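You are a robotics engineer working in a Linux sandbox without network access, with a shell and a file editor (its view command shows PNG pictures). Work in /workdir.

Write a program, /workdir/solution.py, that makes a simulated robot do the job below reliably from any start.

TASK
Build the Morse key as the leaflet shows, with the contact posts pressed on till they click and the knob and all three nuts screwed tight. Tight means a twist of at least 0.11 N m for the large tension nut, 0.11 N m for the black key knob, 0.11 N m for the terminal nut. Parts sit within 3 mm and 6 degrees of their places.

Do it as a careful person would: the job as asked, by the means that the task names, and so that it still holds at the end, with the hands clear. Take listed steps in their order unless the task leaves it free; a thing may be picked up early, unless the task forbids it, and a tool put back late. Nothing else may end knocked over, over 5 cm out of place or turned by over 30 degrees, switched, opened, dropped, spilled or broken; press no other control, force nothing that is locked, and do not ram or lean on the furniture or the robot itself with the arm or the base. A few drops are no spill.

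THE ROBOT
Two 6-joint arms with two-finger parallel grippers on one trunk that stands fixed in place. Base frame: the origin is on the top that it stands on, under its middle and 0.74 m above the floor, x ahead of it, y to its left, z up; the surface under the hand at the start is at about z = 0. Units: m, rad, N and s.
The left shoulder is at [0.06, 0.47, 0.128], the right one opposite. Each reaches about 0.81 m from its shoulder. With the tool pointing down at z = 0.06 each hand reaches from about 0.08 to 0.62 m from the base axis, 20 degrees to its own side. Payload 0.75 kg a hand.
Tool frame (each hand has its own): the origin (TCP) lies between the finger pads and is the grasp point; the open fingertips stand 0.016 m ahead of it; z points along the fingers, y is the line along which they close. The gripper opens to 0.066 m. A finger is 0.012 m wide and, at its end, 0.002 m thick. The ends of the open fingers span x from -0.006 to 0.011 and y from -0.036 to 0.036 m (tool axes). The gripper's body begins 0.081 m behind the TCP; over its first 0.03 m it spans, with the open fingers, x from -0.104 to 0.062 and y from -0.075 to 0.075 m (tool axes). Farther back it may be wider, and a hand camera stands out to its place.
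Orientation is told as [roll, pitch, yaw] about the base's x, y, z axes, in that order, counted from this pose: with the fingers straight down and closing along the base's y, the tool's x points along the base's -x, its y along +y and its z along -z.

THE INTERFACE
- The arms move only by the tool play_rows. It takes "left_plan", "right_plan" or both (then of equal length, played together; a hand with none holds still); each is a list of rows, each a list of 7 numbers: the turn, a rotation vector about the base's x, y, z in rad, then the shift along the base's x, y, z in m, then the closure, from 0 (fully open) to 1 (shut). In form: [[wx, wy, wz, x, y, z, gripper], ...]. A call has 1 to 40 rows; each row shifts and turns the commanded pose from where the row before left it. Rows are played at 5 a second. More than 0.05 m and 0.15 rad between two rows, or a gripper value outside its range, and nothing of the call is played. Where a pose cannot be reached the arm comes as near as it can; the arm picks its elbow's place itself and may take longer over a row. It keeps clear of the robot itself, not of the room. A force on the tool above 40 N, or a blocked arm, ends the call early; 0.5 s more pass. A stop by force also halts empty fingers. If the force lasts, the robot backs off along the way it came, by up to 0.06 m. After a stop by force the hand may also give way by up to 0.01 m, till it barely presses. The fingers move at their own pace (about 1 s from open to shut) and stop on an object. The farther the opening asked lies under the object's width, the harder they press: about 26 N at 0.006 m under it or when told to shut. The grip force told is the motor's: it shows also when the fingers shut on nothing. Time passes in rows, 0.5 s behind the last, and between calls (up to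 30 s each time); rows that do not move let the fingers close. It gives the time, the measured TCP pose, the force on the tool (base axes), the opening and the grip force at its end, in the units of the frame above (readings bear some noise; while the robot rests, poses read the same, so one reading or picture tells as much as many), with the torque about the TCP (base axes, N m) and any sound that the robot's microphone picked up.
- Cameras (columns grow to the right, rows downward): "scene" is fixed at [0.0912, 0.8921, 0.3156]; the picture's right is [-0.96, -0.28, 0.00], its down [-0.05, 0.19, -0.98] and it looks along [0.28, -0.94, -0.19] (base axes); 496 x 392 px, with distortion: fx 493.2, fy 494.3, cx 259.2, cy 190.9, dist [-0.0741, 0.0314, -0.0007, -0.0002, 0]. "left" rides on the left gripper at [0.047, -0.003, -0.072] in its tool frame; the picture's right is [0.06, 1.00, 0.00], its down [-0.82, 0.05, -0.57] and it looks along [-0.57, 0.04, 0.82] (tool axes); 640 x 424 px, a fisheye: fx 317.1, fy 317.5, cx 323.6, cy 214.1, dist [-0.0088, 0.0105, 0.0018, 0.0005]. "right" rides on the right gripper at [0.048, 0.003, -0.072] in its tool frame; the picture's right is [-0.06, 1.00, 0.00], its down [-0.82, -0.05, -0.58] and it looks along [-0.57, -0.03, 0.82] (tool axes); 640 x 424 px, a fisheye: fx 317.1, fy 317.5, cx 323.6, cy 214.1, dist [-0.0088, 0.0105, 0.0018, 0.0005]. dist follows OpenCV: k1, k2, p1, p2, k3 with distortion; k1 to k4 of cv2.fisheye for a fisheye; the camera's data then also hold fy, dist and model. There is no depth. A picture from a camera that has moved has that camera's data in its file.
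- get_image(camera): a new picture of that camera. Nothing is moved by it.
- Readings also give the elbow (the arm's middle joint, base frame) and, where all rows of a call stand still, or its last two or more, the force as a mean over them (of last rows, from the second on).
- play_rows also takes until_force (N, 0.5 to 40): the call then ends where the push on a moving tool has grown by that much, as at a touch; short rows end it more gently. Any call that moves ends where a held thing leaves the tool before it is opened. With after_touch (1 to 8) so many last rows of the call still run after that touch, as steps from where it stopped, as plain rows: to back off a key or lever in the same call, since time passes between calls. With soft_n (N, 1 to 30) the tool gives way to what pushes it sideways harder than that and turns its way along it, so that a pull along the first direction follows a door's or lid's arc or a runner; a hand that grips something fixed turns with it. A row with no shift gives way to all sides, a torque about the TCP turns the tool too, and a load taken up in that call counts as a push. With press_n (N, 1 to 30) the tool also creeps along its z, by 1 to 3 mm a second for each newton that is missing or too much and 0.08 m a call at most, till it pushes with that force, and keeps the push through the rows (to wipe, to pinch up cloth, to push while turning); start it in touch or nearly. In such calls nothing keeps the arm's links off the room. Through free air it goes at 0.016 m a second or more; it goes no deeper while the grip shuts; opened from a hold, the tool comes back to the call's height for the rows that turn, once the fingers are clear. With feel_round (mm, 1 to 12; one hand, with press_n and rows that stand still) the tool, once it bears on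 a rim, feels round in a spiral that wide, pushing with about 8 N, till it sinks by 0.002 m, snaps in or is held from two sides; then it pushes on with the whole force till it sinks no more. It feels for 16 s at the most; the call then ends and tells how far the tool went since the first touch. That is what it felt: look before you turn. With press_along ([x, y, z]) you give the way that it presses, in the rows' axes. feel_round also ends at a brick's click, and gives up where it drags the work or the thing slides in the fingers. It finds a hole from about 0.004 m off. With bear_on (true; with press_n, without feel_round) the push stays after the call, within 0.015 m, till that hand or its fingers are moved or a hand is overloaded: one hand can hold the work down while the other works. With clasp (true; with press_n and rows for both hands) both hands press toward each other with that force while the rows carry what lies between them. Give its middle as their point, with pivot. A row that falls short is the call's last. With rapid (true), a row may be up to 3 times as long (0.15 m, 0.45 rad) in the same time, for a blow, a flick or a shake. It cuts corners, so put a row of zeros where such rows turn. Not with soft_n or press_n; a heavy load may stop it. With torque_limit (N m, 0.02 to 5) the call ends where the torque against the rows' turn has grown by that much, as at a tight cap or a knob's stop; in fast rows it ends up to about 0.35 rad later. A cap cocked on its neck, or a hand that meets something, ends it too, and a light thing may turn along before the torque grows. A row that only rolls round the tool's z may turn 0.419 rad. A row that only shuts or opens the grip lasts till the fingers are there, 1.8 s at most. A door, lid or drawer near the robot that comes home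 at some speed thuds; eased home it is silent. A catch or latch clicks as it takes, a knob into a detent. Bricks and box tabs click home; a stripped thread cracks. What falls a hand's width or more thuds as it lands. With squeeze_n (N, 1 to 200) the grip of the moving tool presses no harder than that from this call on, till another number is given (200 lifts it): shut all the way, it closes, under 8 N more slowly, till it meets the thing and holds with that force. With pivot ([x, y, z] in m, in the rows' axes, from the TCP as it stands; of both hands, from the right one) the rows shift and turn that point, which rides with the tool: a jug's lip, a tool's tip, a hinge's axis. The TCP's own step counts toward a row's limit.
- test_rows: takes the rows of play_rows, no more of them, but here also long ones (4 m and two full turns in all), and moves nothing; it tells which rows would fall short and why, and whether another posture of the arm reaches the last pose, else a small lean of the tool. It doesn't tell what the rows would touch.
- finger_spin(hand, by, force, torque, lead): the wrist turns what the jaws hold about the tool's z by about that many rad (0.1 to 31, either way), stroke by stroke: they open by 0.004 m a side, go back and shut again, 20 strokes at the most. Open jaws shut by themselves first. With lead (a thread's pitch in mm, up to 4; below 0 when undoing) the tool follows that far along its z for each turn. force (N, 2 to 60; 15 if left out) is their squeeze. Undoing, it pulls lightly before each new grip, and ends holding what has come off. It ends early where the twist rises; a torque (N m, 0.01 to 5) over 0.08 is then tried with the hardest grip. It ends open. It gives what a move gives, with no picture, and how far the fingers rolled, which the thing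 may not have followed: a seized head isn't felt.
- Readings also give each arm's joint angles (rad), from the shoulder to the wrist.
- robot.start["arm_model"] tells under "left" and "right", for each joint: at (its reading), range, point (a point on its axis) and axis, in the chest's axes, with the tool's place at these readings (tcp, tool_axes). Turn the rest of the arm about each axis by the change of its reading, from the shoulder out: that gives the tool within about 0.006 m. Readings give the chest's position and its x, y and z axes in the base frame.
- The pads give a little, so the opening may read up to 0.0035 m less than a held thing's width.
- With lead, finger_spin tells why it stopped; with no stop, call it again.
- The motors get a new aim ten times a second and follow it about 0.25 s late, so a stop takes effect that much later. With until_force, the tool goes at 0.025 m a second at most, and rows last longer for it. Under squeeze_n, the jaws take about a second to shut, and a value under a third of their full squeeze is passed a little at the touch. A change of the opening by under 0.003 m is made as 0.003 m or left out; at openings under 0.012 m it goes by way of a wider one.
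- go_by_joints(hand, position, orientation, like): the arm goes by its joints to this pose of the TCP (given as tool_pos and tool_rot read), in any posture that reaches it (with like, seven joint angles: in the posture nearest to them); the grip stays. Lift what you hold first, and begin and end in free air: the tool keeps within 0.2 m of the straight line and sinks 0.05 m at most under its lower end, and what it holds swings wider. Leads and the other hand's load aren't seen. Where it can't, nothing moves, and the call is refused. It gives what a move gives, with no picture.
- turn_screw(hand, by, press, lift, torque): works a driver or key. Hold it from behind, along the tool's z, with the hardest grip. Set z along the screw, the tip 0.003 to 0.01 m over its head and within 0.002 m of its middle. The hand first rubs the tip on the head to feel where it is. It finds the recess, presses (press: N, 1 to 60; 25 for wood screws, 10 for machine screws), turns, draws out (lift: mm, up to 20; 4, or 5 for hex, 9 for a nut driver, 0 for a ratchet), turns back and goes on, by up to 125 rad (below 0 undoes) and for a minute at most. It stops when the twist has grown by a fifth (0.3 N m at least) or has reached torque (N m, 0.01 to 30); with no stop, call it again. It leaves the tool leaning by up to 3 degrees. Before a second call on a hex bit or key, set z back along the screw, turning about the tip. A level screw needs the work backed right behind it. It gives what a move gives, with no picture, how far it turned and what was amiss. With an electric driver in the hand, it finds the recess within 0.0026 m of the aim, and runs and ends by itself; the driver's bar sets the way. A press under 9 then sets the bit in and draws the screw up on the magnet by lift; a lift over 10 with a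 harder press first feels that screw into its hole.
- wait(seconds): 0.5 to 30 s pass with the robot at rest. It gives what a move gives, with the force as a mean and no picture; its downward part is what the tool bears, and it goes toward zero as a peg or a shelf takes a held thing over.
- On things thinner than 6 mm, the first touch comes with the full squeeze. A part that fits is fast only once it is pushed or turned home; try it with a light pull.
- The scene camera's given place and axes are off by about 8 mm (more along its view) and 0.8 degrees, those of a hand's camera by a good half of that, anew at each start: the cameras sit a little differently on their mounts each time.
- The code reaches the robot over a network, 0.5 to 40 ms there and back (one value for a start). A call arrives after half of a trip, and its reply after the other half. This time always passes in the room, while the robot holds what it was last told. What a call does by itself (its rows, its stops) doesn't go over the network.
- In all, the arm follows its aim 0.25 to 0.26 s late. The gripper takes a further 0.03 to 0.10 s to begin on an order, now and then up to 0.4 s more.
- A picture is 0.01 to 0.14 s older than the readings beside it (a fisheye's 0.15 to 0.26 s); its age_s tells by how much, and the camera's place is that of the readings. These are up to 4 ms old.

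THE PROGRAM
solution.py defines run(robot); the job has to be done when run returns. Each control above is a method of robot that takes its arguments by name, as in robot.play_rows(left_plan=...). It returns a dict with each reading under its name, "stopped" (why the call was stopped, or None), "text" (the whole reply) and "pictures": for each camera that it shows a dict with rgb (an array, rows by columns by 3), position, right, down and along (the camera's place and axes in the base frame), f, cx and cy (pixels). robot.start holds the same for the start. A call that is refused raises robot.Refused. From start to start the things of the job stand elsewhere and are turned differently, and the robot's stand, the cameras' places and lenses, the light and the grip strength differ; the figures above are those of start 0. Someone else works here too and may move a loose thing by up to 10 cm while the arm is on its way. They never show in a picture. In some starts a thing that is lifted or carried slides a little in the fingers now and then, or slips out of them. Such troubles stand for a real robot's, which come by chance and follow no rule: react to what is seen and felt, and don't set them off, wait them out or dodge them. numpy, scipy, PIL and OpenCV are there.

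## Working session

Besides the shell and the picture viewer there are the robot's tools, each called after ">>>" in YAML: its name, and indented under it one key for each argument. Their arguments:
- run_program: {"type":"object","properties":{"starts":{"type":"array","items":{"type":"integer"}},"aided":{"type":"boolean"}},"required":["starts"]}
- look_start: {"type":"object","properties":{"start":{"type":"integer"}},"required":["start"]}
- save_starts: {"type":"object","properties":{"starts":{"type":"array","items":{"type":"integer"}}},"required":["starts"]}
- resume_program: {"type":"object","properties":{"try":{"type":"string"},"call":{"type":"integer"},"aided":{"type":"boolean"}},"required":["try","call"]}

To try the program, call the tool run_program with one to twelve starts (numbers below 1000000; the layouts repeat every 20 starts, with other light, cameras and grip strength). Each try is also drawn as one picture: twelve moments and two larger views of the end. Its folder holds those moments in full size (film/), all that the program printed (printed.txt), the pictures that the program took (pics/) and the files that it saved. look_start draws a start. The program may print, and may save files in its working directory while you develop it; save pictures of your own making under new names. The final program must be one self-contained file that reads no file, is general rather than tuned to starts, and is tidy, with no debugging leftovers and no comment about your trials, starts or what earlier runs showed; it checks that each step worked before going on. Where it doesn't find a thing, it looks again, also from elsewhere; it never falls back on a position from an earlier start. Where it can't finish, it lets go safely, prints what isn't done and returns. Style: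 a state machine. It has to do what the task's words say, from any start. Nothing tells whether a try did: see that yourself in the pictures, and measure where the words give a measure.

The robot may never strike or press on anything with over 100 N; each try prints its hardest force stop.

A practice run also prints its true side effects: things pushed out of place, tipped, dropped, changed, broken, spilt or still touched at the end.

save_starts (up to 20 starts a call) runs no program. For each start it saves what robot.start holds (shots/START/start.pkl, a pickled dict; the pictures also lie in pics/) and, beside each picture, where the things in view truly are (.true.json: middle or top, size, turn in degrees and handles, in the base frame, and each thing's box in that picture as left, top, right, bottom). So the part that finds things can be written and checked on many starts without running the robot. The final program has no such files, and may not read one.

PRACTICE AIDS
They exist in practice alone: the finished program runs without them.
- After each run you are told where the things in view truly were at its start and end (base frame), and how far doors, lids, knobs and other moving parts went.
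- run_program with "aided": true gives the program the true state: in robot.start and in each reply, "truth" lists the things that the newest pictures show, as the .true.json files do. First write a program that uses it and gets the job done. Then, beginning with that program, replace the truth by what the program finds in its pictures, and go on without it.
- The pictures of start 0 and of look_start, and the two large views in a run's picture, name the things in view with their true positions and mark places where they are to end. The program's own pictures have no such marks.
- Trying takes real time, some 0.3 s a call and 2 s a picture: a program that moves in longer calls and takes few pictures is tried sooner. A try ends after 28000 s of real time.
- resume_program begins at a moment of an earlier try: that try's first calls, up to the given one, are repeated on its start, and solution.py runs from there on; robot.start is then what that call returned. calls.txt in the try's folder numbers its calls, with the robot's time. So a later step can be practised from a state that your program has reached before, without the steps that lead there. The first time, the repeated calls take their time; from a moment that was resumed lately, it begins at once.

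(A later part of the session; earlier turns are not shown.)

```bash
cd /workdir; cat src/e_kit.py src/f_hand.py
```

```text
# --------------------------------------------------------------------------
# The kit. Its frame lies on the table under the base's middle, x toward the terminals.
# --------------------------------------------------------------------------

BOARD_HALF = np.array([0.140, 0.300])
BOARD_TOP = 0.010
BASE_HALF = np.array([0.078, 0.052])
BASE_TOP = 0.0284
FRONT_PIN, REAR_PIN, ROD = (-42.3, 0), (50.5, 0), (-14.1, 0)
CRADLE_PINS = (14.1, -23.2), (14.1, 23.2)
LINE, EARTH = (58.5, -38.2), (58.5, 38.2)
LEVER_STUD, LEVER_HOLE, LEVER_AXLE = -62.3, -6.6, 21.5


def pin(at, low, top):
    return lathe([(2.4, low), (2.4, top - 2), (1.1, top)], at + (0,), count=18)


def rectangle(x, y, z):
    return [(-x, -y, z), (x, -y, z), (x, y, z), (-x, y, z)]


def cradle_shape():
    solids = block(-10, 10, -30, 30, 0, 7)
    for y0, y1 in ((-15.1, -7.1), (7.1, 15.1)):
        solids += block(-10, 10, y0, y1, 7, 22.2)
        for (x0, x1), (a, b) in (((-10, -3.3), (-8.15, -5.5)), ((3.3, 10), (5.5, 8.15))):
            solids += block(x0, x1, y0, y1, 22.2, 30.75)
            solids.append(Solid([(x0, y0, 30.75), (x1, y0, 30.75), (x1, y1, 30.75), (x0, y1, 30.75)],
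                                [(a, y0, 33), (b, y0, 33), (b, y1, 33), (a, y1, 33)]))
    return Shape(solids, [rim(2.9, (0, y, 7)) for y in (-23.25, 23.25)])


def lever_shape():
    solids = block(-70, 70, -5.9, 5.9, 0, 9.8, 3) + pin((LEVER_STUD, 0), 9.8, 24)
    return Shape(solids + lathe([(2.4, -17), (2.4, 17)], (LEVER_AXLE, 0, 5), Y, 18), [rim(3.5, (LEVER_HOLE, 0, 9.8))])


def turned_shape(profile, lower_hole, upper_hole):
    holes = [rim(r, (0, 0, z), way) for r, z, way in ((lower_hole, 0, -Z), (upper_hole, profile[-1][1], Z)) if r]
    return Shape(lathe(profile), holes)


def nut_shape(radius):
    return turned_shape([(5.85, 0), (5.85, 4.1), (radius, 4.1), (radius, 13)], 3.2, 2.58)


BOARD = Shape(block(-139.7, 139.7, -299.5, 299.5, 1.0, 10, 6))
BASE = Shape([Solid(rectangle(76.95, 51, 10), rectangle(78.2, 52.2, 25.6), 3),
              Solid(rectangle(78.2, 52.2, 25.6), rectangle(75.5, 49.5, 28.3), 3)])
BASE_FACE = Shape(block(-73, 73, -47, 47, 28, 28.4, 5))
FITTINGS = Shape(pin(FRONT_PIN, 33.9, 36) + pin(REAR_PIN, 33.9, 36) + pin(ROD, 61, 75.3)
                 + [s for at in CRADLE_PINS for s in pin(at, 36.9, 39)]
                 + [s for at in (LINE, EARTH)
                    for s in pin(at, 37.9, 50.8) + lathe([(7.95, 28.5), (7.95, 29.25)], at + (0,))])
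MARKINGS = Shape(block(37, 45.5, -49, -27, 28, 28.5) + block(37, 45.5, 25, 51, 28, 28.5) + pin(ROD, 28.4, 61)
                 + [s for at in (FRONT_PIN, REAR_PIN, LINE, EARTH) + CRADLE_PINS for s in pin(at, 28.4, 38)])
FIXTURES = Shape(block(-45, 45, 290, 298, 10, 24) + block(-45, 45, -298, -290, 10, 24)
                 + block(42, 48, -196, -156, 10, 18) + block(-48, -42, -196, -156, 10, 18)
                 + lathe([(9, 10), (9, 18)], (60, -240, 0)))
LABEL = Shape(block(-135, -124.5, 223.5, 293.5, 10, 10.2))
LEAFLET = Shape([Solid([(0, -210, 0), (60, -210, 0), (60, 210, 0), (0, 210, 0)],
                       [(125, -210, 265), (127, -210, 265), (127, 210, 265), (125, 210, 265)], 8)])
TRUNK = Shape([Solid(circle(80, 0 * Z, count=12), circle(80, 600 * Z, count=12), 20)])
SHOULDER = Shape([Solid(circle(105, 0 * Z, count=12), circle(105, 300 * Z, count=12), 20)])
GREY, BRASS, RED_PAINT, GREEN_PAINT, BROWN = range(5)


class Kind:
    """A kind of part; its frame lies in its underside, z up as it is fitted.

    It is gripped across y, where it is so wide, at one of the heights (the best comes first; all in mm).
    Its tone is its blueness and brightness against the board's; it may rest upright, on its side, head down or tilted.
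    """

    def __init__(self, name, shape, paint, width, heights, most_lean=18,
                 round_=True, two_way=False, tone=None, rests=()):
        self.name, self.shape, self.paint, self.tone = name, shape, paint, tone
        self.width, self.heights, self.most_lean = width * MM, np.array(heights) * MM, most_lean * DEG
        self.round, self.two_way, self.rests = round_, two_way, (0, 90) + (180,) * (not two_way) + rests
        self.height = shape.corners[:, 2].max()
        self.radius = np.hypot(*shape.corners[:, :2].T).max()
        self.middle = Z * (self.height / 2 if round_ else self.heights[0])
        self.points = shape.edges[::max(1, len(shape.edges) // 90), 0]
        self.end_for_end = pose(Z * self.height, about(0, math.pi))


COLLAR = turned_shape([(7.45, 0), (7.45, 9.8)], 2.7, 2.7)
POST = Kind("contact post", turned_shape([(7.05, 0), (7.05, 17), (3, 20)], 3.2, 0), GREY, 14, (10, 12.5, 8),
            most_lean=9, tone=(0.16, 0.15), rests=(143,))
SPRING = Kind("coil spring", turned_shape([(5.77, 0), (5.77, 20)], 4.3, 4.3), GREY, 12, (11, 14, 8),
              two_way=True, tone=(0.13, -0.2))
CRADLE = Kind("brass bearing cradle", cradle_shape(), BRASS, 30, (19, 22), round_=False)
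RED = Kind("red collar", COLLAR, RED_PAINT, 15, (5.8, 7.3), two_way=True)
GREEN = Kind("green collar", COLLAR, GREEN_PAINT, 15, (5.8, 7.3), two_way=True)
NUT = Kind("terminal nut", nut_shape(8.35), GREY, 16.7, (8.6, 10.3, 6.2), tone=(0.16, 0.15))
LEVER = Kind("brass key lever", lever_shape(), BRASS, 12, (6, 8), round_=False)
PLATE = Kind("brown finger plate", turned_shape([(20, 0), (20, 4.3)], 2.85, 2.85), BROWN, 40, (2, 4.7), two_way=True)
BUSH = Kind("white bush", turned_shape([(8.05, 0), (8.05, 7.8)], 2.65, 2.65), GREY, 16, (5.4, 6.6),
            two_way=True, tone=(0.09, 0.3))
KNOB = Kind("black key knob",
            turned_shape([(7.1, 0), (7.1, 11), (13.75, 13.8), (13.75, 22.8), (9.9, 26.7), (1, 28.3)], 3, 0),
            GREY, 27.5, (18.5, 20.5), tone=(0.17, -0.7), rests=(64,))
TENSION_NUT = Kind("large tension nut", nut_shape(10.78), BRASS, 21.5, (8.6, 10.3, 6.2))
LEVER_WITH_PLATE = Kind("lever with plate",
                        Shape(LEVER.shape.solids + lathe([(20, 9.8), (20, 14.1)], (LEVER_STUD, 0, 0))),
                        BRASS, 12, (6,), round_=False)


class Step:
    """A part's place on the base, the tip of what it goes over, and its thread's length (all in mm)."""

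    def __init__(self, kind, at, level, tip, thread=0.0):
        self.kind, self.with_lever = kind, kind in (LEVER, PLATE, KNOB)
        self.place = pose(np.array(at + (level,)) * MM)
        self.rise, self.thread = (tip - level) * MM, thread * MM


LEVER_STEP, KEY_STUD = Step(LEVER, (-7.4, 0), 48.3, 75.3), (-7.4 + LEVER_STUD, 0)
STEPS = [Step(POST, FRONT_PIN, 28.4, 36), Step(POST, REAR_PIN, 28.4, 36),
         Step(SPRING, ROD, 28.4, 75.3), Step(CRADLE, (14.1, 0), 28.4, 39),
         Step(RED, LINE, 30, 50.8), Step(GREEN, EARTH, 30, 50.8),
         Step(NUT, LINE, 40, 50.8, 4.8), Step(NUT, EARTH, 40, 50.8, 4.8),
         LEVER_STEP, Step(PLATE, KEY_STUD, 58.1, 72.3), Step(BUSH, ROD, 58, 75.3),
         Step(TENSION_NUT, ROD, 66, 75.3, 4.8), Step(KNOB, KEY_STUD, 62.5, 72.3, 4.8)]
# --------------------------------------------------------------------------
# Where the hands truly are: a filter over the arms' errors, fed by pictures of the kit
# --------------------------------------------------------------------------

ROBOT_PLACE, BASE_PLACE = slice(0, 3), slice(3, 6)
OFFSETS, SHIFT, BENDS, TIP, LOCAL = slice(0, 6), slice(6, 9), slice(9, 11), slice(11, 14), slice(14, 20)
LOCAL_SPREAD = np.r_[[0.18 * DEG] * 3, [0.6 * MM] * 3]
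ARM_SPREAD = np.r_[np.array([1.0, 1.2, 1.5, 2.0, 2.5, 2.5]) * DEG, [1.5 * MM] * 3, 0.001, 0.004, [MM] * 3, LOCAL_SPREAD]
BASE_SPREAD = np.array([2.5 * MM, 2.5 * MM, 1.5 * DEG])
LOCAL_RANGE = 0.6


class Calibration:
    """The places of robot and base on the board, and each arm's joint offsets, bending, fingertip and local error."""

    def __init__(self):
        self.own = {"left": 6 + np.arange(20), "right": 26 + np.arange(20)}
        self.seen_at = {"left": np.zeros(6), "right": np.zeros(6)}
        self.begin((0, 0, 0))

    def begin(self, board):
        """Start afresh from the board's rough place in the robot's frame."""
        self.numbers = np.r_[inverse(flat_pose(board))[:2, 3], -board[2], np.zeros(3 + 2 * len(ARM_SPREAD))]
        self.cover = np.diag(np.square(np.r_[25 * MM, 25 * MM, 3 * DEG, BASE_SPREAD, ARM_SPREAD, ARM_SPREAD]))

    def robot(self):
        return flat_pose(self.numbers[ROBOT_PLACE])

    def base(self):
        return flat_pose(self.numbers[BASE_PLACE])

    def doubt_base(self):
        """Base and board stand loose, so any touch may have shifted them."""
        self.cover[:6, :6] += np.diag(np.r_[BASE_SPREAD / 6, BASE_SPREAD] ** 2)

    def nearness(self, hand, q):
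        return math.exp(-norm(q - self.seen_at[hand.side]) / LOCAL_RANGE)

    def true_angles(self, hand, q):
        own = self.numbers[self.own[hand.side]]
        true = q + own[OFFSETS]
        true[..., 1:3] += own[BENDS] * hand.arm.loads(q)
        return true

    def tool(self, hand, q):
        own = self.numbers[self.own[hand.side]]
        T = self.robot() @ shifted(hand.arm.forward(self.true_angles(hand, q))[0], own[SHIFT]) @ pose(own[TIP])
        return moved(T, own[LOCAL] * self.nearness(hand, q))

    def rough_angles(self, hand, T):
        """The joint readings for one pose or many, leaving the local error aside."""
        own = self.numbers[self.own[hand.side]]
        true = hand.arm.backward(shifted(inverse(self.robot()) @ T @ pose(-own[TIP]), -own[SHIFT]))
        return 2 * true - self.true_angles(hand, true)

    def angles(self, hand, T):
        """The joint readings at which the tool truly has this pose."""
        local = self.numbers[self.own[hand.side]][LOCAL] * self.nearness(hand, self.rough_angles(hand, T))
        return self.rough_angles(hand, moved(T, -local))

    def expect(self, hand, q):
        """Carry the local error over to this posture; return how tool and base depend on all numbers."""
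        own = self.own[hand.side]
        keep = np.ones(len(self.numbers))
        keep[own[LOCAL]] = share = self.nearness(hand, q)
        self.numbers *= keep
        self.cover *= np.outer(keep, keep)
        self.cover[own[LOCAL], own[LOCAL]] += (1.02 - share ** 2) * LOCAL_SPREAD ** 2
        self.seen_at[hand.side] = q
        R = self.robot()[:3, :3]
        T, J = hand.arm.forward(self.true_angles(hand, q))
        J = np.vstack([R @ J[:3], R @ J[3:]])
        H = np.zeros((9, len(self.numbers)))
        H[3:5, :2], H[:6, 2], H[6:, BASE_PLACE] = np.eye(2), np.r_[Z, np.cross(Z, R @ T[:3, 3])], np.eye(3)
        shifts = np.eye(6)[:, 3:] @ R
        H[:6, own] = np.c_[J, shifts, J[:, 1:3] * hand.arm.loads(q), shifts @ T[:3, :3], np.eye(6)]
        return H

    def learn(self, H, step, cover):
        """Take in that tool and base lay by step from where they were expected, known to within cover."""
        expected = H @ self.cover @ H.T
        gain = self.cover @ H.T @ np.linalg.inv(expected)
        self.numbers += gain @ step
        self.cover -= gain @ (expected - cover) @ gain.T
        self.cover = (self.cover + self.cover.T) / 2


# --------------------------------------------------------------------------
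# A hand: moving it in spite of its joints' friction, and its camera
# --------------------------------------------------------------------------

OPEN = 0.066
ROW_TURN, ROW_ROLL, ROW_SHIFT, MOST_ROWS = 0.145, 0.41, 0.045, 40
JITTER = np.array([1, 2, 2, 1.8, 3, 3]) * 1e-3
PADS = np.array([1.5, 0, 13]) * MM
HELD_SPREAD = np.r_[np.array([1.5, 4, 1.5]) * DEG, np.array([0.6, 0.7, 0.6, 2, 1.5]) * MM]
TOUCH = 12.0
JOINT_CHOICES = [np.flatnonzero([n >> j & 1 for j in range(6)]) for n in range(64)]


def backed_off(tool, by):
    """The tool drawn back as nearly upward as it can go while the fingers slide past what lies between them."""
    closing = tool[..., :3, 1]
    return shifted(tool, by * unit(Z - closing * closing[..., 2:]))


class Hand:
    def __init__(self, robot, side, calibration):
        self.robot, self.side, self.calibration = robot, side, calibration
        self.arm = Arm(robot.start, side)
        self.slack = np.zeros(6)
        self.closure, self.white, self.clicked, self.resting = 0.0, None, False, True
        self.read(robot.start)
        self.mount = inverse(self.told) @ View(robot.start["pictures"][side]).told

    def listen(self, reply):
        self.clicked |= bool(re.search("heard:.*(click|snap)", reply.get("text", "")))
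        return reply

    def read(self, reply):
        get = lambda name: reply[f"{self.side}_{name}"]
        self.stopped, self.gap, self.lift = reply.get("stopped"), get("finger_gap"), get("ft_force")[2]
        self.told = pose(get("tool_pos"), Rotation.from_euler("xyz", get("tool_rot")).as_matrix() @ TOOL_DOWN)
        self.twist = -np.array(get("torque")) @ self.told[:3, 2]
        coarse = self.arm.angles(get("joint angles"))
        T, J = self.arm.forward(coarse)
        weighted = J.T * np.array([1, 1, 1, 60, 60, 60])
        self.q = coarse + np.linalg.solve(weighted @ J + 0.3 * np.eye(6), weighted @ step_between(T, self.told))

    @property
    def tool(self):
        return self.calibration.tool(self, self.q)

    def angles(self, T):
        return self.calibration.angles(self, T)

    def play(self, aims):
        """Play the rows between successive aims of the joints."""
        poses = [self.arm.forward(aim)[0] for aim in aims]
        rows = []
        for a, b in zip(poses, poses[1:]):
            step = step_between(a, b)
            rolling = norm(np.cross(step[:3], a[:3, 2])) < 1e-6 and norm(step[3:]) < 1e-6
            most_turn = ROW_ROLL if rolling else ROW_TURN
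            count = math.ceil(max(norm(step[:3]) / most_turn, norm(step[3:]) / ROW_SHIFT, 1e-9))
            rows += [[float(x) for x in step / count] + [self.closure]] * count
        for first in range(0, len(rows), MOST_ROWS):
            self.read(self.listen(self.robot.play_rows(**{f"{self.side}_plan": rows[first:first + MOST_ROWS]})))
            if self.stopped:
                break
        self.resting = not self.stopped and norm(np.array(rows)[-2:, :6]) < 1e-6

    def drive(self, path, rest=1, take_up=1.0, touching=False):
        """Follow a path of joint readings; a moving joint's aim leads by its friction, an idle one's is centred.

        Where the tool is touching, what it falls short by is kept in mind as a push. Tells whether it ran to the end.
        """
        began = last = self.q
        aims = [last + self.arm.sag(last) + self.slack]
        for q in path:
            slack = take_up * np.clip((q - last) / 3e-4, -1, 1) * self.arm.play(q)
            aims.append(q + self.arm.sag(q) + slack)
            last = q
        self.play(aims + [aims[-1]] * rest)
        self.slack = slack + last - self.q
        if self.stopped:
            self.slack = -self.arm.sag(self.q)
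        elif not touching and self.lift < TOUCH:
            play, way = self.arm.play(self.q), np.sign(self.q - began)
            if len(path) > 1:
                way = np.where(way == np.sign(last - path[-2]), way, 0)
            trust = np.clip(np.abs(self.q - began) / JITTER / 4 - 0.2, 0, 0.8) * np.abs(way)
            self.slack = (1 - trust) * np.clip(self.slack, -play, play) + trust * way * play
        return not self.stopped

    def strain(self, tools):
        """How awkward each of these tool poses is for the arm; infinite where it cannot take it."""
        q = self.calibration.rough_angles(self, tools)
        bent = self.calibration.true_angles(self, q)[..., 2] > LOWEST_ANGLES[2]
        possible = bent & ((q > LOWEST_ANGLES) & (q < HIGHEST_ANGLES)).all(-1)
        excess = np.stack([(0.95 - q[..., 2]) / 0.13, (0.7 - q[..., 4]) / 0.35, (q[..., 4] - 1.8) / 0.25,
                           np.abs(q[..., 3]) / 1.6, np.abs(q[..., 5]) / 5])
        return np.where(possible, np.square(excess.clip(0)).sum(0), np.inf)

    def correction(self, goal, point, tolerance):
        """The small joint step toward a pose that least suffers from friction, and the error it is to mend."""
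        T = self.tool
        arm = T[:3, :3] @ point
        error = np.r_[step_between(T, goal)[:3], apply(goal, point) - apply(T, point)] / tolerance
        R = self.calibration.robot()[:3, :3]
        J = self.arm.forward(self.calibration.true_angles(self, self.q))[1]
        J = np.vstack([R @ J[:3], R @ J[3:] - skew(arm) @ R @ J[:3]]) / tolerance[:, None]
        play, best = self.arm.play(self.q), (np.inf, None)
        for joints in JOINT_CHOICES:
            step, effects = np.zeros(6), J[:, joints].T
            step[joints] = np.linalg.solve(effects @ effects.T + 50 * np.eye(len(joints)), effects @ error)
            doubt = (0.8 * JITTER + 0.08 * np.abs(np.sign(step) * play - self.slack)) * (step != 0)
            cost = np.square(J @ step - error).sum() + np.square(J * doubt).sum()
            if cost < best[0] and (len(joints) or np.abs(error).max() < 1):
                best = (cost, step)
        return best[1], error

    def settle(self, goal, point, across=0.5 * MM, height=1.0 * MM, tilt=0.8 * DEG, tries=7):
        """Bring a point that rides with the tool onto its place in the goal pose; returns how far off it stays."""
        tolerance = np.array([tilt, tilt, tilt, across, across, height])
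        for _ in range(tries):
            step, error = self.correction(goal, point, tolerance)
            if np.abs(error).max() < 1:
                break
            self.drive([self.q + (0.7 if np.abs(error).max() < 3 else 1) * step], take_up=0.9)
            if self.stopped or self.lift > TOUCH + 2:
                self.relax()
                break
        return norm(apply(goal, point) - apply(self.tool, point))

    def line(self, goal, pace=0.02):
        """Joint readings along the straight way to a pose."""
        start = self.tool
        step = step_between(start, goal)
        count = math.ceil(max(norm(step[3:]) / pace, norm(step[:3]) / (3 * pace), 1e-9))
        return [self.angles(moved(start, step * (k + 1) / count)) for k in range(count)]

    def above(self, goal):
        return self.tool[2, 3] - goal[2, 3]

    def offset(self, changes):
        """Lead the joints' aims through these changes, whatever push they hold already."""
        aims = self.q + self.arm.sag(self.q) + self.slack + np.vstack([np.zeros(6), changes])
        self.play(aims)
        self.slack = (self.q if self.stopped else aims[-1]) - self.q - self.arm.sag(self.q)

    def push(self, force):
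        """Lean the joints' aims so that the tool bears straight down with so much more force."""
        self.offset([-force * self.arm.forward(self.q)[1][5] / STIFFNESS])

    def stir(self, radius):
        """Lead the aim once round a level circle by the wrist alone, which leaves the push as it is."""
        level = self.arm.forward(self.q)[1][3:5, 3:5]
        turns = np.linalg.solve(level, circle(radius, 0 * Z, count=10)[:, :2].T).T
        self.offset(np.pad(np.vstack([turns, turns[0], (0, 0)]), ((0, 0), (3, 1))))

    def roll(self, by):
        self.offset(np.outer(np.linspace(0, by, math.ceil(abs(by) / ROW_ROLL + 1e-9) + 1)[1:], np.eye(6)[5]))

    def swung(self, q, rise):
        """The joint readings that raise the tool by a turn of the shoulder alone."""
        return q + np.eye(6)[1] * rise / self.arm.forward(q)[1][5, 1]

    def raised(self, T, rise):
        """The pose from which a dip by so much ends at T."""
        return self.calibration.tool(self, self.swung(self.angles(T), rise))

    def dip(self, goal, force=0):
        """Sink the last millimetres by the shoulder alone, so that the tool does not skid where it is held up."""
        way = self.above(goal)
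        self.drive(np.linspace(self.q, self.swung(self.q, -way), 2 + int(abs(way) / 0.002))[1:], touching=True)
        self.insist(goal, force)

    def lower(self, goal, force=0, pace=0.004, sway=0.0):
        """Go straight down to a pose, rolling to and fro by sway."""
        path = np.array(self.line(goal, pace))
        to_go = np.arange(len(path))[::-1]
        path[:, 5] += sway * np.sin(to_go * math.pi / 3) * np.minimum(1, to_go / 6)
        self.drive(path, touching=True)
        self.insist(goal, force)

    def insist(self, goal, force):
        """While the tool stays above a pose, push harder by up to this force."""
        for _ in range(round(force / 2)):
            if not self.stopped and self.above(goal) > MM:
                self.push(2)

    def relax(self):
        self.drive([self.q])

    def back_off(self, by):
        self.drive(self.line(backed_off(self.tool, by), 0.012))

    def aim_gap(self, gap):
        self.closure = float(np.clip(1 - gap / OPEN, 0, 1))

    def pause(self):
        self.offset(np.zeros(6))

    def grip(self, gap):
        self.aim_gap(gap)
        self.pause()

    def holds(self, width, give=0.0045):
        return self.closure == 1 and -give < self.gap - width < 0.0025

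    def finger_poses(self, gap):
        """The fingers' shapes with their poses in the camera's frame."""
        return [(FINGERS[side], inverse(self.mount) @ pose(Y * side * gap / 2)) for side in (-1, 1)]

    def picture(self):
        """Pictures lag behind the readings, so the hand has to be at rest for one."""
        if not self.resting:
            self.pause()
        view = View(self.listen(self.robot.get_image(camera=self.side))["pictures"][self.side])
        view.camera = self.tool @ self.mount
        view.hand, view.q, view.gap = self, self.q, self.gap
        return view

    def mask_fingers(self, view):
        for shape, local in self.finger_poses(view.gap):
            for solid in shape.solids:
                outline = cv2.convexHull(np.round(view.pixels(apply(local, solid.edges[:, 0]))).astype(np.int32))
                cv2.fillConvexPoly(view.free, outline, 0)
        view.free = cv2.erode(view.free, np.ones((5, 5), np.uint8))

    def fit_mount(self, views, spans=(45, 20, 8, 3)):
        """Find the camera's true place on the hand from the fingers' outlines."""
        cases = [(view, FINGERS[side], pose(Y * side * view.gap / 2)) for view in views for side in (-1, 1)]
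        points = FINGERS[1].edges[:, 0]
        blade = (np.arange(len(points)) < len(FINGERS[1].solids[0].edges)) & (points[:, 2] > -0.045)
        chosen = blade & ((points[:, 0] < 0) | (points[:, 2] > -0.026))
        place = lambda x: [inverse(moved(self.mount, x)) @ finger for _, _, finger in cases]
        probe = lambda poses, span: [Probes(view, shape, local, span, darker_inside, chosen=chosen)
                                     for (view, shape, _), local in zip(cases, poses)]
        step, _, support = adjust(probe, place, np.zeros(6), np.r_[[0.5 * DEG] * 3, [5 * MM] * 3], spans)
        self.mount = moved(self.mount, step)
        return np.concatenate(support).mean()

    def fit_held(self, view, kind, held):
        """The edges' support and the pose of the held part in the tool's frame; it may have slid down or swung."""
        pads, camera, fingers = pose(PADS), inverse(self.mount), self.finger_poses(view.gap)
        down, sight = -self.tool[2, :3] * (1, 0, 1), unit(apply(held, kind.middle) - self.mount[:3, 3])
        moved_by = lambda x: shifted(moved(pads, x[:6]), x[6] * down) @ inverse(pads) @ held
        place = lambda x: [camera @ shifted(moved_by(x), x[7] * sight)]
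        probe = lambda poses, span: [Probes(view, kind.shape, poses[0], span, any_contrast, fingers)]
        best = (-1.0, held)
        for swing, slide in [(0, 0), (0, 4), (15, 0), (-15, 0), (15, 4), (-15, 4), (32, 2), (-32, 2)]:
            start = np.r_[Y * swing * DEG, 0, 0, 0, slide * MM, 0]
            step, _, support = adjust(probe, place, start, HELD_SPREAD, (14, 8, 4))
            score = support[0].sum() / (len(support[0]) + 3) - 0.04 * bool(swing or slide) - 0.003 * abs(swing)
            best = max(best, (score, moved_by(step)), key=lambda option: option[0])
            if best[0] > 0.58:
                break
        return best
```

```bash
cd /workdir; cat src/l_job.py
```

```text
# --------------------------------------------------------------------------
# The job
# --------------------------------------------------------------------------

SIDES = {"left": 1, "right": -1}
OVERVIEWS = [(0.27, 0.22, 0.28), (0.22, 0.18, 0.34), (0.33, 0.2, 0.24)]
# Where each hand surveys its half of the board: x, y, yaw and the fingers' opening.
SURVEY = [(-0.13, 0.17, 0, OPEN), (-0.01, 0.17, 0, 0.04), (0.11, 0.17, 0, OPEN),
          (0, 0.07, -1.57, 0.02), (0, 0.19, -1.57, OPEN), (0, 0.31, -1.57, OPEN)]
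SURVEY_SHIFTS = [(0, 0, 0.15), (0.02, 0.05, 0.13), (-0.02, -0.04, 0.17)]
MOST_SETBACKS, MOST_PASSES = 20, 14
TRIES_ASIDE = np.array([0 * X, 0 * X, X, -X, Y, -Y]) * 1.2 * MM
FINGERTIPS, SPINNING_PADS, TIGHTENING_PADS = np.array([(3.2, 0, 16), (0.7, 0, 12.5), (2, 0, 12.5)]) * MM
ON_SEAT = np.array([1.5 * DEG, 1.5 * DEG, 2 * DEG, 0.7 * MM, 0.7 * MM, 1.5 * MM])
ON_THREAD = np.array([0.5 * DEG, 0.5 * DEG, 0.5 * DEG, MM, MM, 0.3 * MM])
ADVANCE, STROKE, PIECE, FREE_MARGIN = 0.8 * MM / math.tau, 2.8, 0.41, 7.0
TIGHT, SEATED, FREE_TWIST, HARDEST_PUSH = 0.11, 0.07, 0.04, 30.0


class State(enum.Enum):
    (LOCATE, SURVEY, CHOOSE, INSPECT, PLAN, PICK, CARRY, SET_DOWN, INSERT, CHECK, PRESS, APPROACH, SCREW, TIGHTEN,
     FINISH, RECOVER, GIVE_UP, END) = range(18)


class Job:
    """The state machine: each state is a method that returns the next state."""

    def __init__(self, robot):
        self.robot, self.calibration = robot, Calibration()
        self.hands = [Hand(robot, side, self.calibration) for side in SIDES]
        self.bench = Bench(self.calibration, self.hands)
        self.random = np.random.default_rng(0)
        self.state, self.surveys, self.overviews = State.LOCATE, 0, []
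        self.hand = self.spot = self.move = self.held = self.trouble = None
        self.begin_step()

    def advance(self):
        if self.setbacks > MOST_SETBACKS and self.held is None:
            self.state = State.GIVE_UP
        try:
            self.state = getattr(self, self.state.name.lower())()
        except Exception as error:
            self.state = self.mishap(error)

    def mishap(self, error):
        """The state to go on with after a refused call or a failed computation."""
        if self.state in (State.FINISH, State.GIVE_UP):
            return State.END
        if self.state is State.RECOVER:
            self.held, self.setbacks = None, MOST_SETBACKS
        return self.setback(f"was held up by an error: {error}", State.RECOVER)

    def begin_step(self):
        self.setbacks = self.setbacks_at_survey = self.passes = self.misses = 0
        self.height, self.tight = None, False
        self.turned, self.twists = 0.0, []
        for hand in self.hands:
            hand.clicked = False

    @property
    def done(self):
        return len(self.bench.fitted)

    @property
    def step(self):
        return STEPS[self.done]

    @property
    def kind(self):
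        return self.step.kind

    def wanted(self):
        return [step.kind for step in STEPS[self.done:]]

    def on_pin(self):
        """The pose of the part once it has been put on its pin."""
        return shifted(self.bench.seat(self.step), Z * self.height)

    def goal(self):
        """Where the part in hand is to go."""
        return self.bench.seat(self.step) @ self.move.goal if self.move.purpose == FIT else self.move.goal

    def clicked(self):
        return any(hand.clicked for hand in self.hands)

    def planner(self):
        return Planner(self.hands, self.bench.terrain(self.spot), self.kind, self.bench.seat(self.step), self.step.rise)

    def setback(self, trouble, state):
        self.trouble, self.setbacks = f"the {self.kind.name} {trouble}", self.setbacks + 1
        print(f"Setback: {self.trouble}.")
        return state

    def note_part(self, T):
        """Keep in mind where the part now is; with None, that it lies nowhere."""
        self.bench.spots = [spot for spot in self.bench.spots if spot is not self.spot]
        self.spot = None if T is None else Spot.of_part(self.kind, T)
        self.bench.spots += [self.spot] if self.spot else []

    def park(self, hand):
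        place = self.calibration.robot() @ pose((0.27, SIDES[hand.side] * 0.42, 0.2), tool_axes())
        if norm(hand.tool[:3, 3] - place[:3, 3]) > 0.03:
            travel(hand, place, self.bench.terrain())

    def use(self, hand):
        """Work with this hand from now on; the other gets out of the way."""
        if hand is not self.hand:
            self.park(self.hands[1 - self.hands.index(hand)])
        self.hand = hand
        return hand

    def hover(self, point, gap, rolls):
        """Bring the hand that reaches a point best upright over it, its last joint at the roomiest of these rolls."""
        terrain, options = self.bench.terrain(self.spot), []
        for hand in self.hands:
            tools = np.array([upright_tool(hand, point, roll) for roll in rolls]) @ pose(-PADS)
            costs = hand.strain(tools) + terrain.crowding(tools, *hand_points(gap)) + (hand is not self.hand)
            options.append((costs.min(), hand, tools[costs.argmin()]))
        _, hand, tool = min(options, key=lambda option: option[0])
        self.use(hand).aim_gap(gap)
        travel(hand, shifted(tool, Z * 0.016), self.bench.terrain())
        return hand

    def look_at(self, centre, wish, distance, hands):
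        terrain = self.bench.terrain()
        hand, tool = outlook(hands, terrain, centre, wish, distance, self.hand)
        self.use(hand).aim_gap(OPEN)
        travel(hand, tool, terrain)
        return self.bench.study(hand.picture())

    def follow_lever(self, view, part):
        if self.kind in (PLATE, KNOB):
            self.bench.follow_lever(view, [(self.kind.shape, part)])

    def look_at_held(self):
        """Measure the part in the fingers and its seat from one picture; tells whether the part was made out."""
        view = self.hand.picture()
        support, held = self.hand.fit_held(view, self.kind, self.held)
        if support > 0.33:
            self.held = held
        self.bench.study(view, [(self.kind.shape, self.hand.tool @ self.held)])
        if self.move.purpose == FIT:
            self.follow_lever(view, self.hand.tool @ self.held)
        return support > 0.33

    def let_go(self, clearance=0.0):
        """Open the fingers and draw them back over the part and over what it sits on."""
        self.hand.relax()
        self.hand.grip(self.move.width + NARROW)
        self.held = None
        self.hand.back_off(max(0.025, clearance))

    # ---- Finding things

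    def locate(self):
        """Find the board from high above, and each camera's place on its hand."""
        x, y, z = OVERVIEWS[self.setbacks % len(OVERVIEWS)]
        self.calibration.begin((0, 0, 0))
        for hand in sorted(self.hands, key=lambda hand: SIDES[hand.side] * hand.told[1, 3]):
            travel(hand, pose((x, SIDES[hand.side] * y, z), tool_axes()), Terrain([]))
        self.overviews = [hand.picture() for hand in self.hands]
        for hand, view in zip(self.hands, self.overviews):
            hand.fit_mount([view])
            view.camera = hand.tool @ hand.mount
            hand.mask_fingers(view)
        self.calibration.begin(locate_board(self.overviews))
        if not all([register(view) for view in self.overviews]):
            return self.setback("has no place, as the board was not found", State.LOCATE)
        self.bench.furnish()
        return State.SURVEY

    def survey(self):
        """Look over the whole table and take stock of the loose parts."""
        dx, dy, height = SURVEY_SHIFTS[self.surveys % len(SURVEY_SHIFTS)]
        terrain, views = self.bench.terrain(), list(self.overviews)
        for hand in sorted(self.hands, key=lambda hand: hand is not self.hand):
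            side = SIDES[self.use(hand).side]
            for x, y, yaw, gap in SURVEY:
                hand.aim_gap(gap)
                travel(hand, pose((x + dx, side * (y + dy), height), tool_axes(side * yaw)), terrain)
                views.append(hand.picture())
            if self.overviews:
                hand.fit_mount([view for view in views if view.hand is hand], (12, 6, 3))
        for view in views:
            view.hand.mask_fingers(view)
        for view in views * (2 if self.overviews else 1):
            register(view, self.bench.mounted())
        if self.overviews:
            self.bench.leaflet = find_leaflet(views)
        for view in views:
            self.bench.paint(view)
        self.bench.stray = self.kind if self.surveys else None
        self.bench.take_stock(views, set(self.wanted()))
        self.surveys, self.overviews, self.setbacks_at_survey = self.surveys + 1, [], self.setbacks
        return State.CHOOSE

    def choose(self):
        if self.done == len(STEPS):
            return State.FINISH
        if self.setbacks >= self.setbacks_at_survey + 4 and self.height is None:
            return State.SURVEY
        found = [spot for spot in self.bench.assign(self.wanted()) if spot and spot.kind is self.kind]
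        self.spot = max(found, key=lambda spot: (spot.inspected, spot.fits[self.kind][0]), default=None)
        if self.spot is None:
            return self.setback("was not found", State.SURVEY if self.height is None else State.CHECK)
        return State.PLAN if self.spot.inspected else State.INSPECT

    def inspect(self):
        """Make sure what the chosen thing is and how it lies, from close by and from two sides."""
        spot, views = self.spot, []
        distance = 0.056 + 0.8 * max(0, self.kind.radius - 0.02)
        across = heading(spot.direction + (math.pi / 2 if self.kind is LEVER else 0.5 * self.setbacks))
        for way in (1, -1):
            hands = [self.hand] if views else self.hands
            views.append(self.look_at(spot.centre, way * across + 1.1 * Z, distance, hands))
        if not self.bench.review(spot, views, set(self.wanted()), max(LEAST_SCORE, SURE_SCORE - 0.03 * self.setbacks)):
            self.note_part(None)
        return State.CHOOSE

    # ---- Moving a part

    def plan(self):
        self.passes += 1
        whim = lambda count: self.random.exponential(0.7 * self.setbacks, count)
        self.move = self.planner().plan(self.spot.pose, whim)
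        if self.move.hand is None or self.passes > MOST_PASSES:
            self.spot.inspected = False
            return self.setback("could not be brought to its place", State.CHOOSE)
        return State.PICK

    def pick(self):
        move, kind = self.move, self.kind
        hand = self.use(move.hand)
        hand.aim_gap(move.width + move.gap)
        self.spot.inspected = False
        if not travel(hand, backed_off(move.part @ move.hold, 0.03), self.bench.terrain()):
            return self.setback("could not be reached", State.CHOOSE)
        score, part = confirm(self.bench.study(hand.picture()), kind, move.part)
        if score < LEAST_SCORE:
            return self.setback("was not where it had been seen", State.CHOOSE)
        grasp = part @ move.hold
        hand.drive(hand.line(backed_off(grasp, 0.004), 0.009))
        if hand.settle(grasp, PADS, across=0.7 * MM, height=0.7 * MM, tilt=1.2 * DEG) < 3.5 * MM:
            hand.grip(0)
        if not hand.holds(move.width):
            hand.grip(move.width + move.gap)
            hand.back_off(0.03)
            return self.setback("could not be gripped", State.CHOOSE)
        self.held, self.height, self.misses = between_fingers(kind, inverse(hand.tool) @ part), None, 0
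        self.note_part(None)
        hand.back_off(0.015)
        return State.CARRY

    def carry(self):
        """Bring the part over its goal; if it sits otherwise in the fingers than planned, plan anew."""
        hand, move = self.hand, self.move
        over = shifted(self.goal() @ inverse(self.held), Z * (0.012 + self.step.rise * (move.purpose == FIT)))
        load = apply(self.held, self.kind.points)
        arrived = hand.holds(move.width) and travel(hand, over, self.bench.terrain(), load)
        if not hand.holds(move.width):
            self.held = None
            hand.back_off(0.02)
            return self.setback("slipped from the fingers", State.SURVEY)
        seen = self.look_at_held()
        change = step_between(pose(PADS), self.held @ move.hold @ pose(PADS))
        if move.purpose == FIT and not (seen and arrived):
            return self.reroute("could not be lined up over its pin", False)
        if (norm(change[:3]) > 7 * DEG or norm(change[3:]) > 0.004 or not arrived) and self.setbacks <= MOST_SETBACKS:
            return self.reroute("slid in the fingers", seen)
        return State.INSERT if move.purpose == FIT else State.SET_DOWN

    def reroute(self, trouble, may_fit):
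        """Find another goal for the part in hand; with none, it is put down as planned or back where it was."""
        old, move = self.move, self.move._replace(hold=inverse(self.held))
        self.move = self.planner().plan_on(move, may_fit)
        if self.move.hand is None:
            goal = (old.part if old.purpose == FIT else old.goal) @ old.hold @ self.held
            sunk = BOARD_TOP - apply(goal, self.kind.shape.corners)[:, 2].min()
            self.move = move._replace(goal=shifted(goal, Z * max(0, sunk)), purpose=LAY)
        return self.setback(trouble, State.CARRY)

    def set_down(self):
        hand, goal = self.hand, self.goal()
        tool = goal @ inverse(self.held)
        hand.drive(hand.line(shifted(tool, Z * 0.004), 0.005))
        hand.settle(shifted(tool, Z * 0.003), PADS, across=2 * MM, height=1.5 * MM, tilt=1.2 * DEG, tries=3)
        hand.dip(shifted(tool, -Z * MM), 2)
        shift = (hand.tool @ self.held - goal)[:3, 3] * (1, 1, 0)
        self.let_go()
        self.note_part(shifted(goal, shift + Z * (BOARD_TOP - apply(goal, self.kind.shape.corners)[:, 2].min())))
        self.spot.inspected = self.move.purpose == STAND and not self.setbacks
        return State.CHOOSE

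    # ---- Fitting a part

    def insert(self):
        """Set the part's hole over the pin's tip, enter it, and lower the part to its seat or to the thread."""
        hand, step = self.hand, self.step
        aside = hand.tool[:3, :3] @ TRIES_ASIDE[self.misses % len(TRIES_ASIDE)] * (1, 1, 0)
        tool_at = lambda height: shifted(self.goal() @ inverse(self.held), aside + Z * height)
        hand.drive(hand.line(tool_at(step.rise + 0.004), 0.005))
        hand.settle(tool_at(step.rise + 0.003), self.held[:3, 3], across=MM, height=1.5 * MM, tries=3)
        self.look_at_held()
        on_tip = tool_at(step.rise)
        hand.settle(hand.raised(on_tip, 0.0025), self.held[:3, 3], height=1.2 * MM)
        hand.dip(shifted(on_tip, -Z * 0.004), 2)
        for radius in (0.003, 0.0042):
            if not hand.stopped and hand.above(on_tip) > -2 * MM:
                hand.stir(radius)
        entered = hand.above(on_tip) < -2 * MM and norm(((hand.tool - on_tip) @ self.held)[:2, 3]) < 4 * MM
        if entered:
            pace, sway = (MM, 4.5 * DEG) if self.kind is LEVER else (4 * MM, 0)
            hand.lower(tool_at(step.thread - 0.5 * MM), 4, pace, sway)
        self.calibration.doubt_base()
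        if not entered and hand.holds(self.kind.width):
            self.misses += 1
            hand.drive(hand.line(tool_at(step.rise + 0.008), 0.005))
            self.look_at_held()
            if self.misses >= len(TRIES_ASIDE) or self.setbacks > MOST_SETBACKS:
                return self.reroute("did not go onto its pin", False)
            return self.setback("did not go onto its pin", State.INSERT)
        self.height, self.turned = step.thread, 0.0
        self.note_part(self.on_pin())
        if self.kind is POST and hand.holds(POST.width):
            self.bear_down(tool_at(0))
        self.let_go(step.rise - step.thread - self.kind.heights[0] + 0.016)
        return State.CHECK

    def sight(self, around):
        """The edges' support and the pose of the part on its pin, from one picture taken aslant."""
        kind, expected = self.kind, self.on_pin()
        toward_camera = unit((self.hand.tool @ self.hand.mount - expected)[:3, 3] * (1, 1, 0))
        wish = about(2, around) @ (expected[:3, 1] if kind is LEVER else toward_camera) + Z
        hands = self.hands if around else [self.hand]
        view = self.look_at(apply(expected, kind.middle), wish, 0.06 + 0.5 * kind.radius, hands)
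        self.follow_lever(view, expected)
        seat = self.bench.seat(self.step)
        starts = [self.on_pin()] + [shifted(seat, Z * height) for height in np.arange(0, self.step.rise + 0.003, 0.003)]
        if kind is LEVER:
            starts += [seat @ pose(Z * 0.009, about(1, pitch * DEG)) for pitch in (-13, 13)]
        trials = [fit_part([view], kind, start, ON_SEAT, (7, 3), self.bench.mounted()) for start in starts]
        part, _, support = max(trials, key=lambda trial: trial[2] + 0.08 * (trial is trials[0]))
        return support, part

    def check(self):
        """See how the part sits on its pin, in doubt from a second side too, and go on with what it still needs."""
        step, kind = self.step, self.kind
        self.note_part(self.on_pin())
        support, part = self.sight(0.9 * self.setbacks * (kind is not LEVER))
        if support < 0.5 or abs(part[2, 3] - self.on_pin()[2, 3]) > 2 * MM:
            support, part = max((support, part), self.sight(2.2), key=lambda sighting: sighting[0])
        if support < 0.4:
            self.note_part(None)
            return self.setback("was not seen on its pin", State.SURVEY)
        if abs(part[2, 3] - self.on_pin()[2, 3]) > 2 * MM:
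            self.height, self.tight = max(0.0, part[2, 3] - self.bench.seat(step)[2, 3]), False
        self.note_part(part)
        if kind is POST and not self.clicked():
            return self.setback("did not click", State.PRESS)
        if step.thread and not self.tight:
            return State.APPROACH
        if self.height > 2.5 * MM:
            return self.setback("does not sit down on its seat", State.PLAN)
        self.note_part(None)
        self.bench.add_fitted(step, part)
        self.begin_step()
        return State.CHOOSE

    def press(self):
        """Press the post home with the shut fingertips."""
        hand = self.hover(apply(self.on_pin(), Z * (POST.height + 0.003)), 0, (-2, -1, 0, 1, 2))
        self.bench.study(hand.picture())
        top = shifted(hand.tool, apply(self.on_pin(), Z * POST.height) - apply(hand.tool, FINGERTIPS))
        hand.drive(hand.line(shifted(top, Z * 0.007), 0.006))
        hand.settle(hand.raised(top, 0.005), FINGERTIPS, height=1.5 * MM)
        hand.dip(top)
        self.bear_down(top)
        hand.relax()
        hand.back_off(0.025)
        return State.CHECK

    def bear_down(self, home):
        """Push ever harder, till the post clicks or the fingers slide off."""
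        hand = self.hand
        for _ in range(12):
            if not (self.clicked() or hand.stopped or hand.above(home) < -0.003 or hand.lift > HARDEST_PUSH):
                hand.push(4.5)
        self.calibration.doubt_base()

    # ---- Screwing

    def approach(self):
        self.hover(apply(self.on_pin(), Z * self.kind.heights[0]), self.kind.width + ROOMY, [-STROKE])
        return State.SCREW

    def take_hold(self, roll, pads):
        """Grip the threaded part at this point of the pads, with the wrist's last joint at roll."""
        hand, kind = self.hand, self.kind
        hand.roll(roll - hand.q[5])
        view = self.bench.study(hand.picture())
        self.follow_lever(view, self.on_pin())
        part, _, support = fit_part([view], kind, self.on_pin(), ON_THREAD, (10, 5, 3), self.bench.mounted())
        grip = apply(part if support > 0.35 else self.on_pin(), Z * kind.heights[0])
        tool = upright_tool(hand, grip, roll) @ pose(-pads)
        if hand.settle(tool, pads, across=0.6 * MM, tilt=1.2 * DEG) > 2.5 * MM:
            hand.settle(tool, pads, across=MM, height=2 * MM, tilt=2 * DEG)
        miss = apply(tool, pads) - apply(hand.tool, pads)
        if norm(miss[:2]) < 2.2 * MM and abs(miss[2]) < 3 * MM:
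            hand.grip(0)
        self.calibration.doubt_base()
        return hand.holds(kind.width, 1.9 * MM)

    def release(self):
        self.hand.grip(self.kind.width + ROOMY)
        self.hand.relax()

    def stop_screwing(self, trouble):
        self.release()
        self.hand.back_off(0.025)
        return self.setback(trouble, State.CHECK)

    def twist(self, by):
        """Turn the gripped part; returns the twist that it took beyond the wrist's own friction."""
        before = self.hand.q[5]
        self.hand.roll(by)
        self.turned += self.hand.q[5] - before
        self.height = max(0.0, min(self.height, self.step.thread) - ADVANCE * (self.hand.q[5] - before))
        return self.hand.twist - FREE_TWIST

    def screw(self):
        """One stroke: at one go where the thread surely runs free, else in pieces, feeling for the seat."""
        hand, thread, seated = self.hand, self.step.thread, False
        if self.turned > thread / ADVANCE + 3 * math.tau:
            self.turned -= 2 * math.tau
            return self.stop_screwing("did not come to its seat")
        if not self.take_hold(-STROKE, SPINNING_PADS):
            return self.stop_screwing("could not be gripped for screwing")
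        if self.height > thread - ADVANCE * math.tau:
            hand.dip(shifted(hand.tool, -Z * (0.002 + max(0, self.height - thread))))
        while hand.q[5] < STROKE - 0.1 and not (seated or hand.stopped) and hand.holds(self.kind.width):
            to_go = thread / ADVANCE - self.turned
            self.twists = [self.twist(min(STROKE - hand.q[5], max(PIECE, to_go - FREE_MARGIN)))]
            seated = self.twists[0] > (SEATED if to_go < math.pi else 2 * SEATED)
        if hand.stopped:
            return self.stop_screwing("jammed")
        self.release()
        return State.TIGHTEN if seated else State.SCREW

    def tighten(self):
        """One short stroke with a fresh grip. The twist reads unsteadily, so its two highest readings count."""
        hand = self.hand
        if not self.take_hold(min(hand.q[5], STROKE - PIECE), TIGHTENING_PADS):
            return self.stop_screwing("could not be gripped for tightening")
        self.twists.append(self.twist(PIECE))
        self.release()
        strokes, twist = len(self.twists) - 1, np.mean(sorted(self.twists)[-2:])
        self.tight = twist > TIGHT + np.interp(strokes, (1, 2, 9), (0.12, 0.045, 0.02))
        if self.tight:
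            print(f"The {self.kind.name} is tight: {twist:.2f} N m after {self.turned / math.tau:.1f} turns.")
            self.height = 0.0
            hand.back_off(0.025)
            return State.CHECK
        if strokes > 1 and np.mean(self.twists) < 0.8 * SEATED:
            return State.SCREW
        return State.TIGHTEN if strokes < 12 else self.stop_screwing("could not be made tight")

    # ---- Ending

    def finish(self):
        self.park(self.hand)
        print("The Morse key is built.")
        return State.END

    def recover(self):
        """Put a held part down right where it is, draw the hand back and look round afresh."""
        hand = self.hand
        if self.held is not None:
            points = apply(hand.tool @ self.held, self.kind.points)
            hand.lower(shifted(hand.tool, Z * (self.bench.terrain().under(points) - points[:, 2]).max()))
            self.let_go()
        elif hand is not None:
            hand.grip(hand.gap + NARROW)
            hand.back_off(0.03)
        if self.bench.room is None:
            return State.LOCATE
        return State.SURVEY if self.height is None else State.CHECK

    def give_up(self):
        """Draw the hands away, which hold nothing by now, and tell what is left."""
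        print(f"Not done: {', '.join(kind.name for kind in self.wanted())} ({self.trouble}).")
        if self.hand is not None:
            self.hand.back_off(0.03)
            self.park(self.hand)
        return State.END


def run(robot):
    job = Job(robot)
    while job.state is not State.END:
        job.advance()
```

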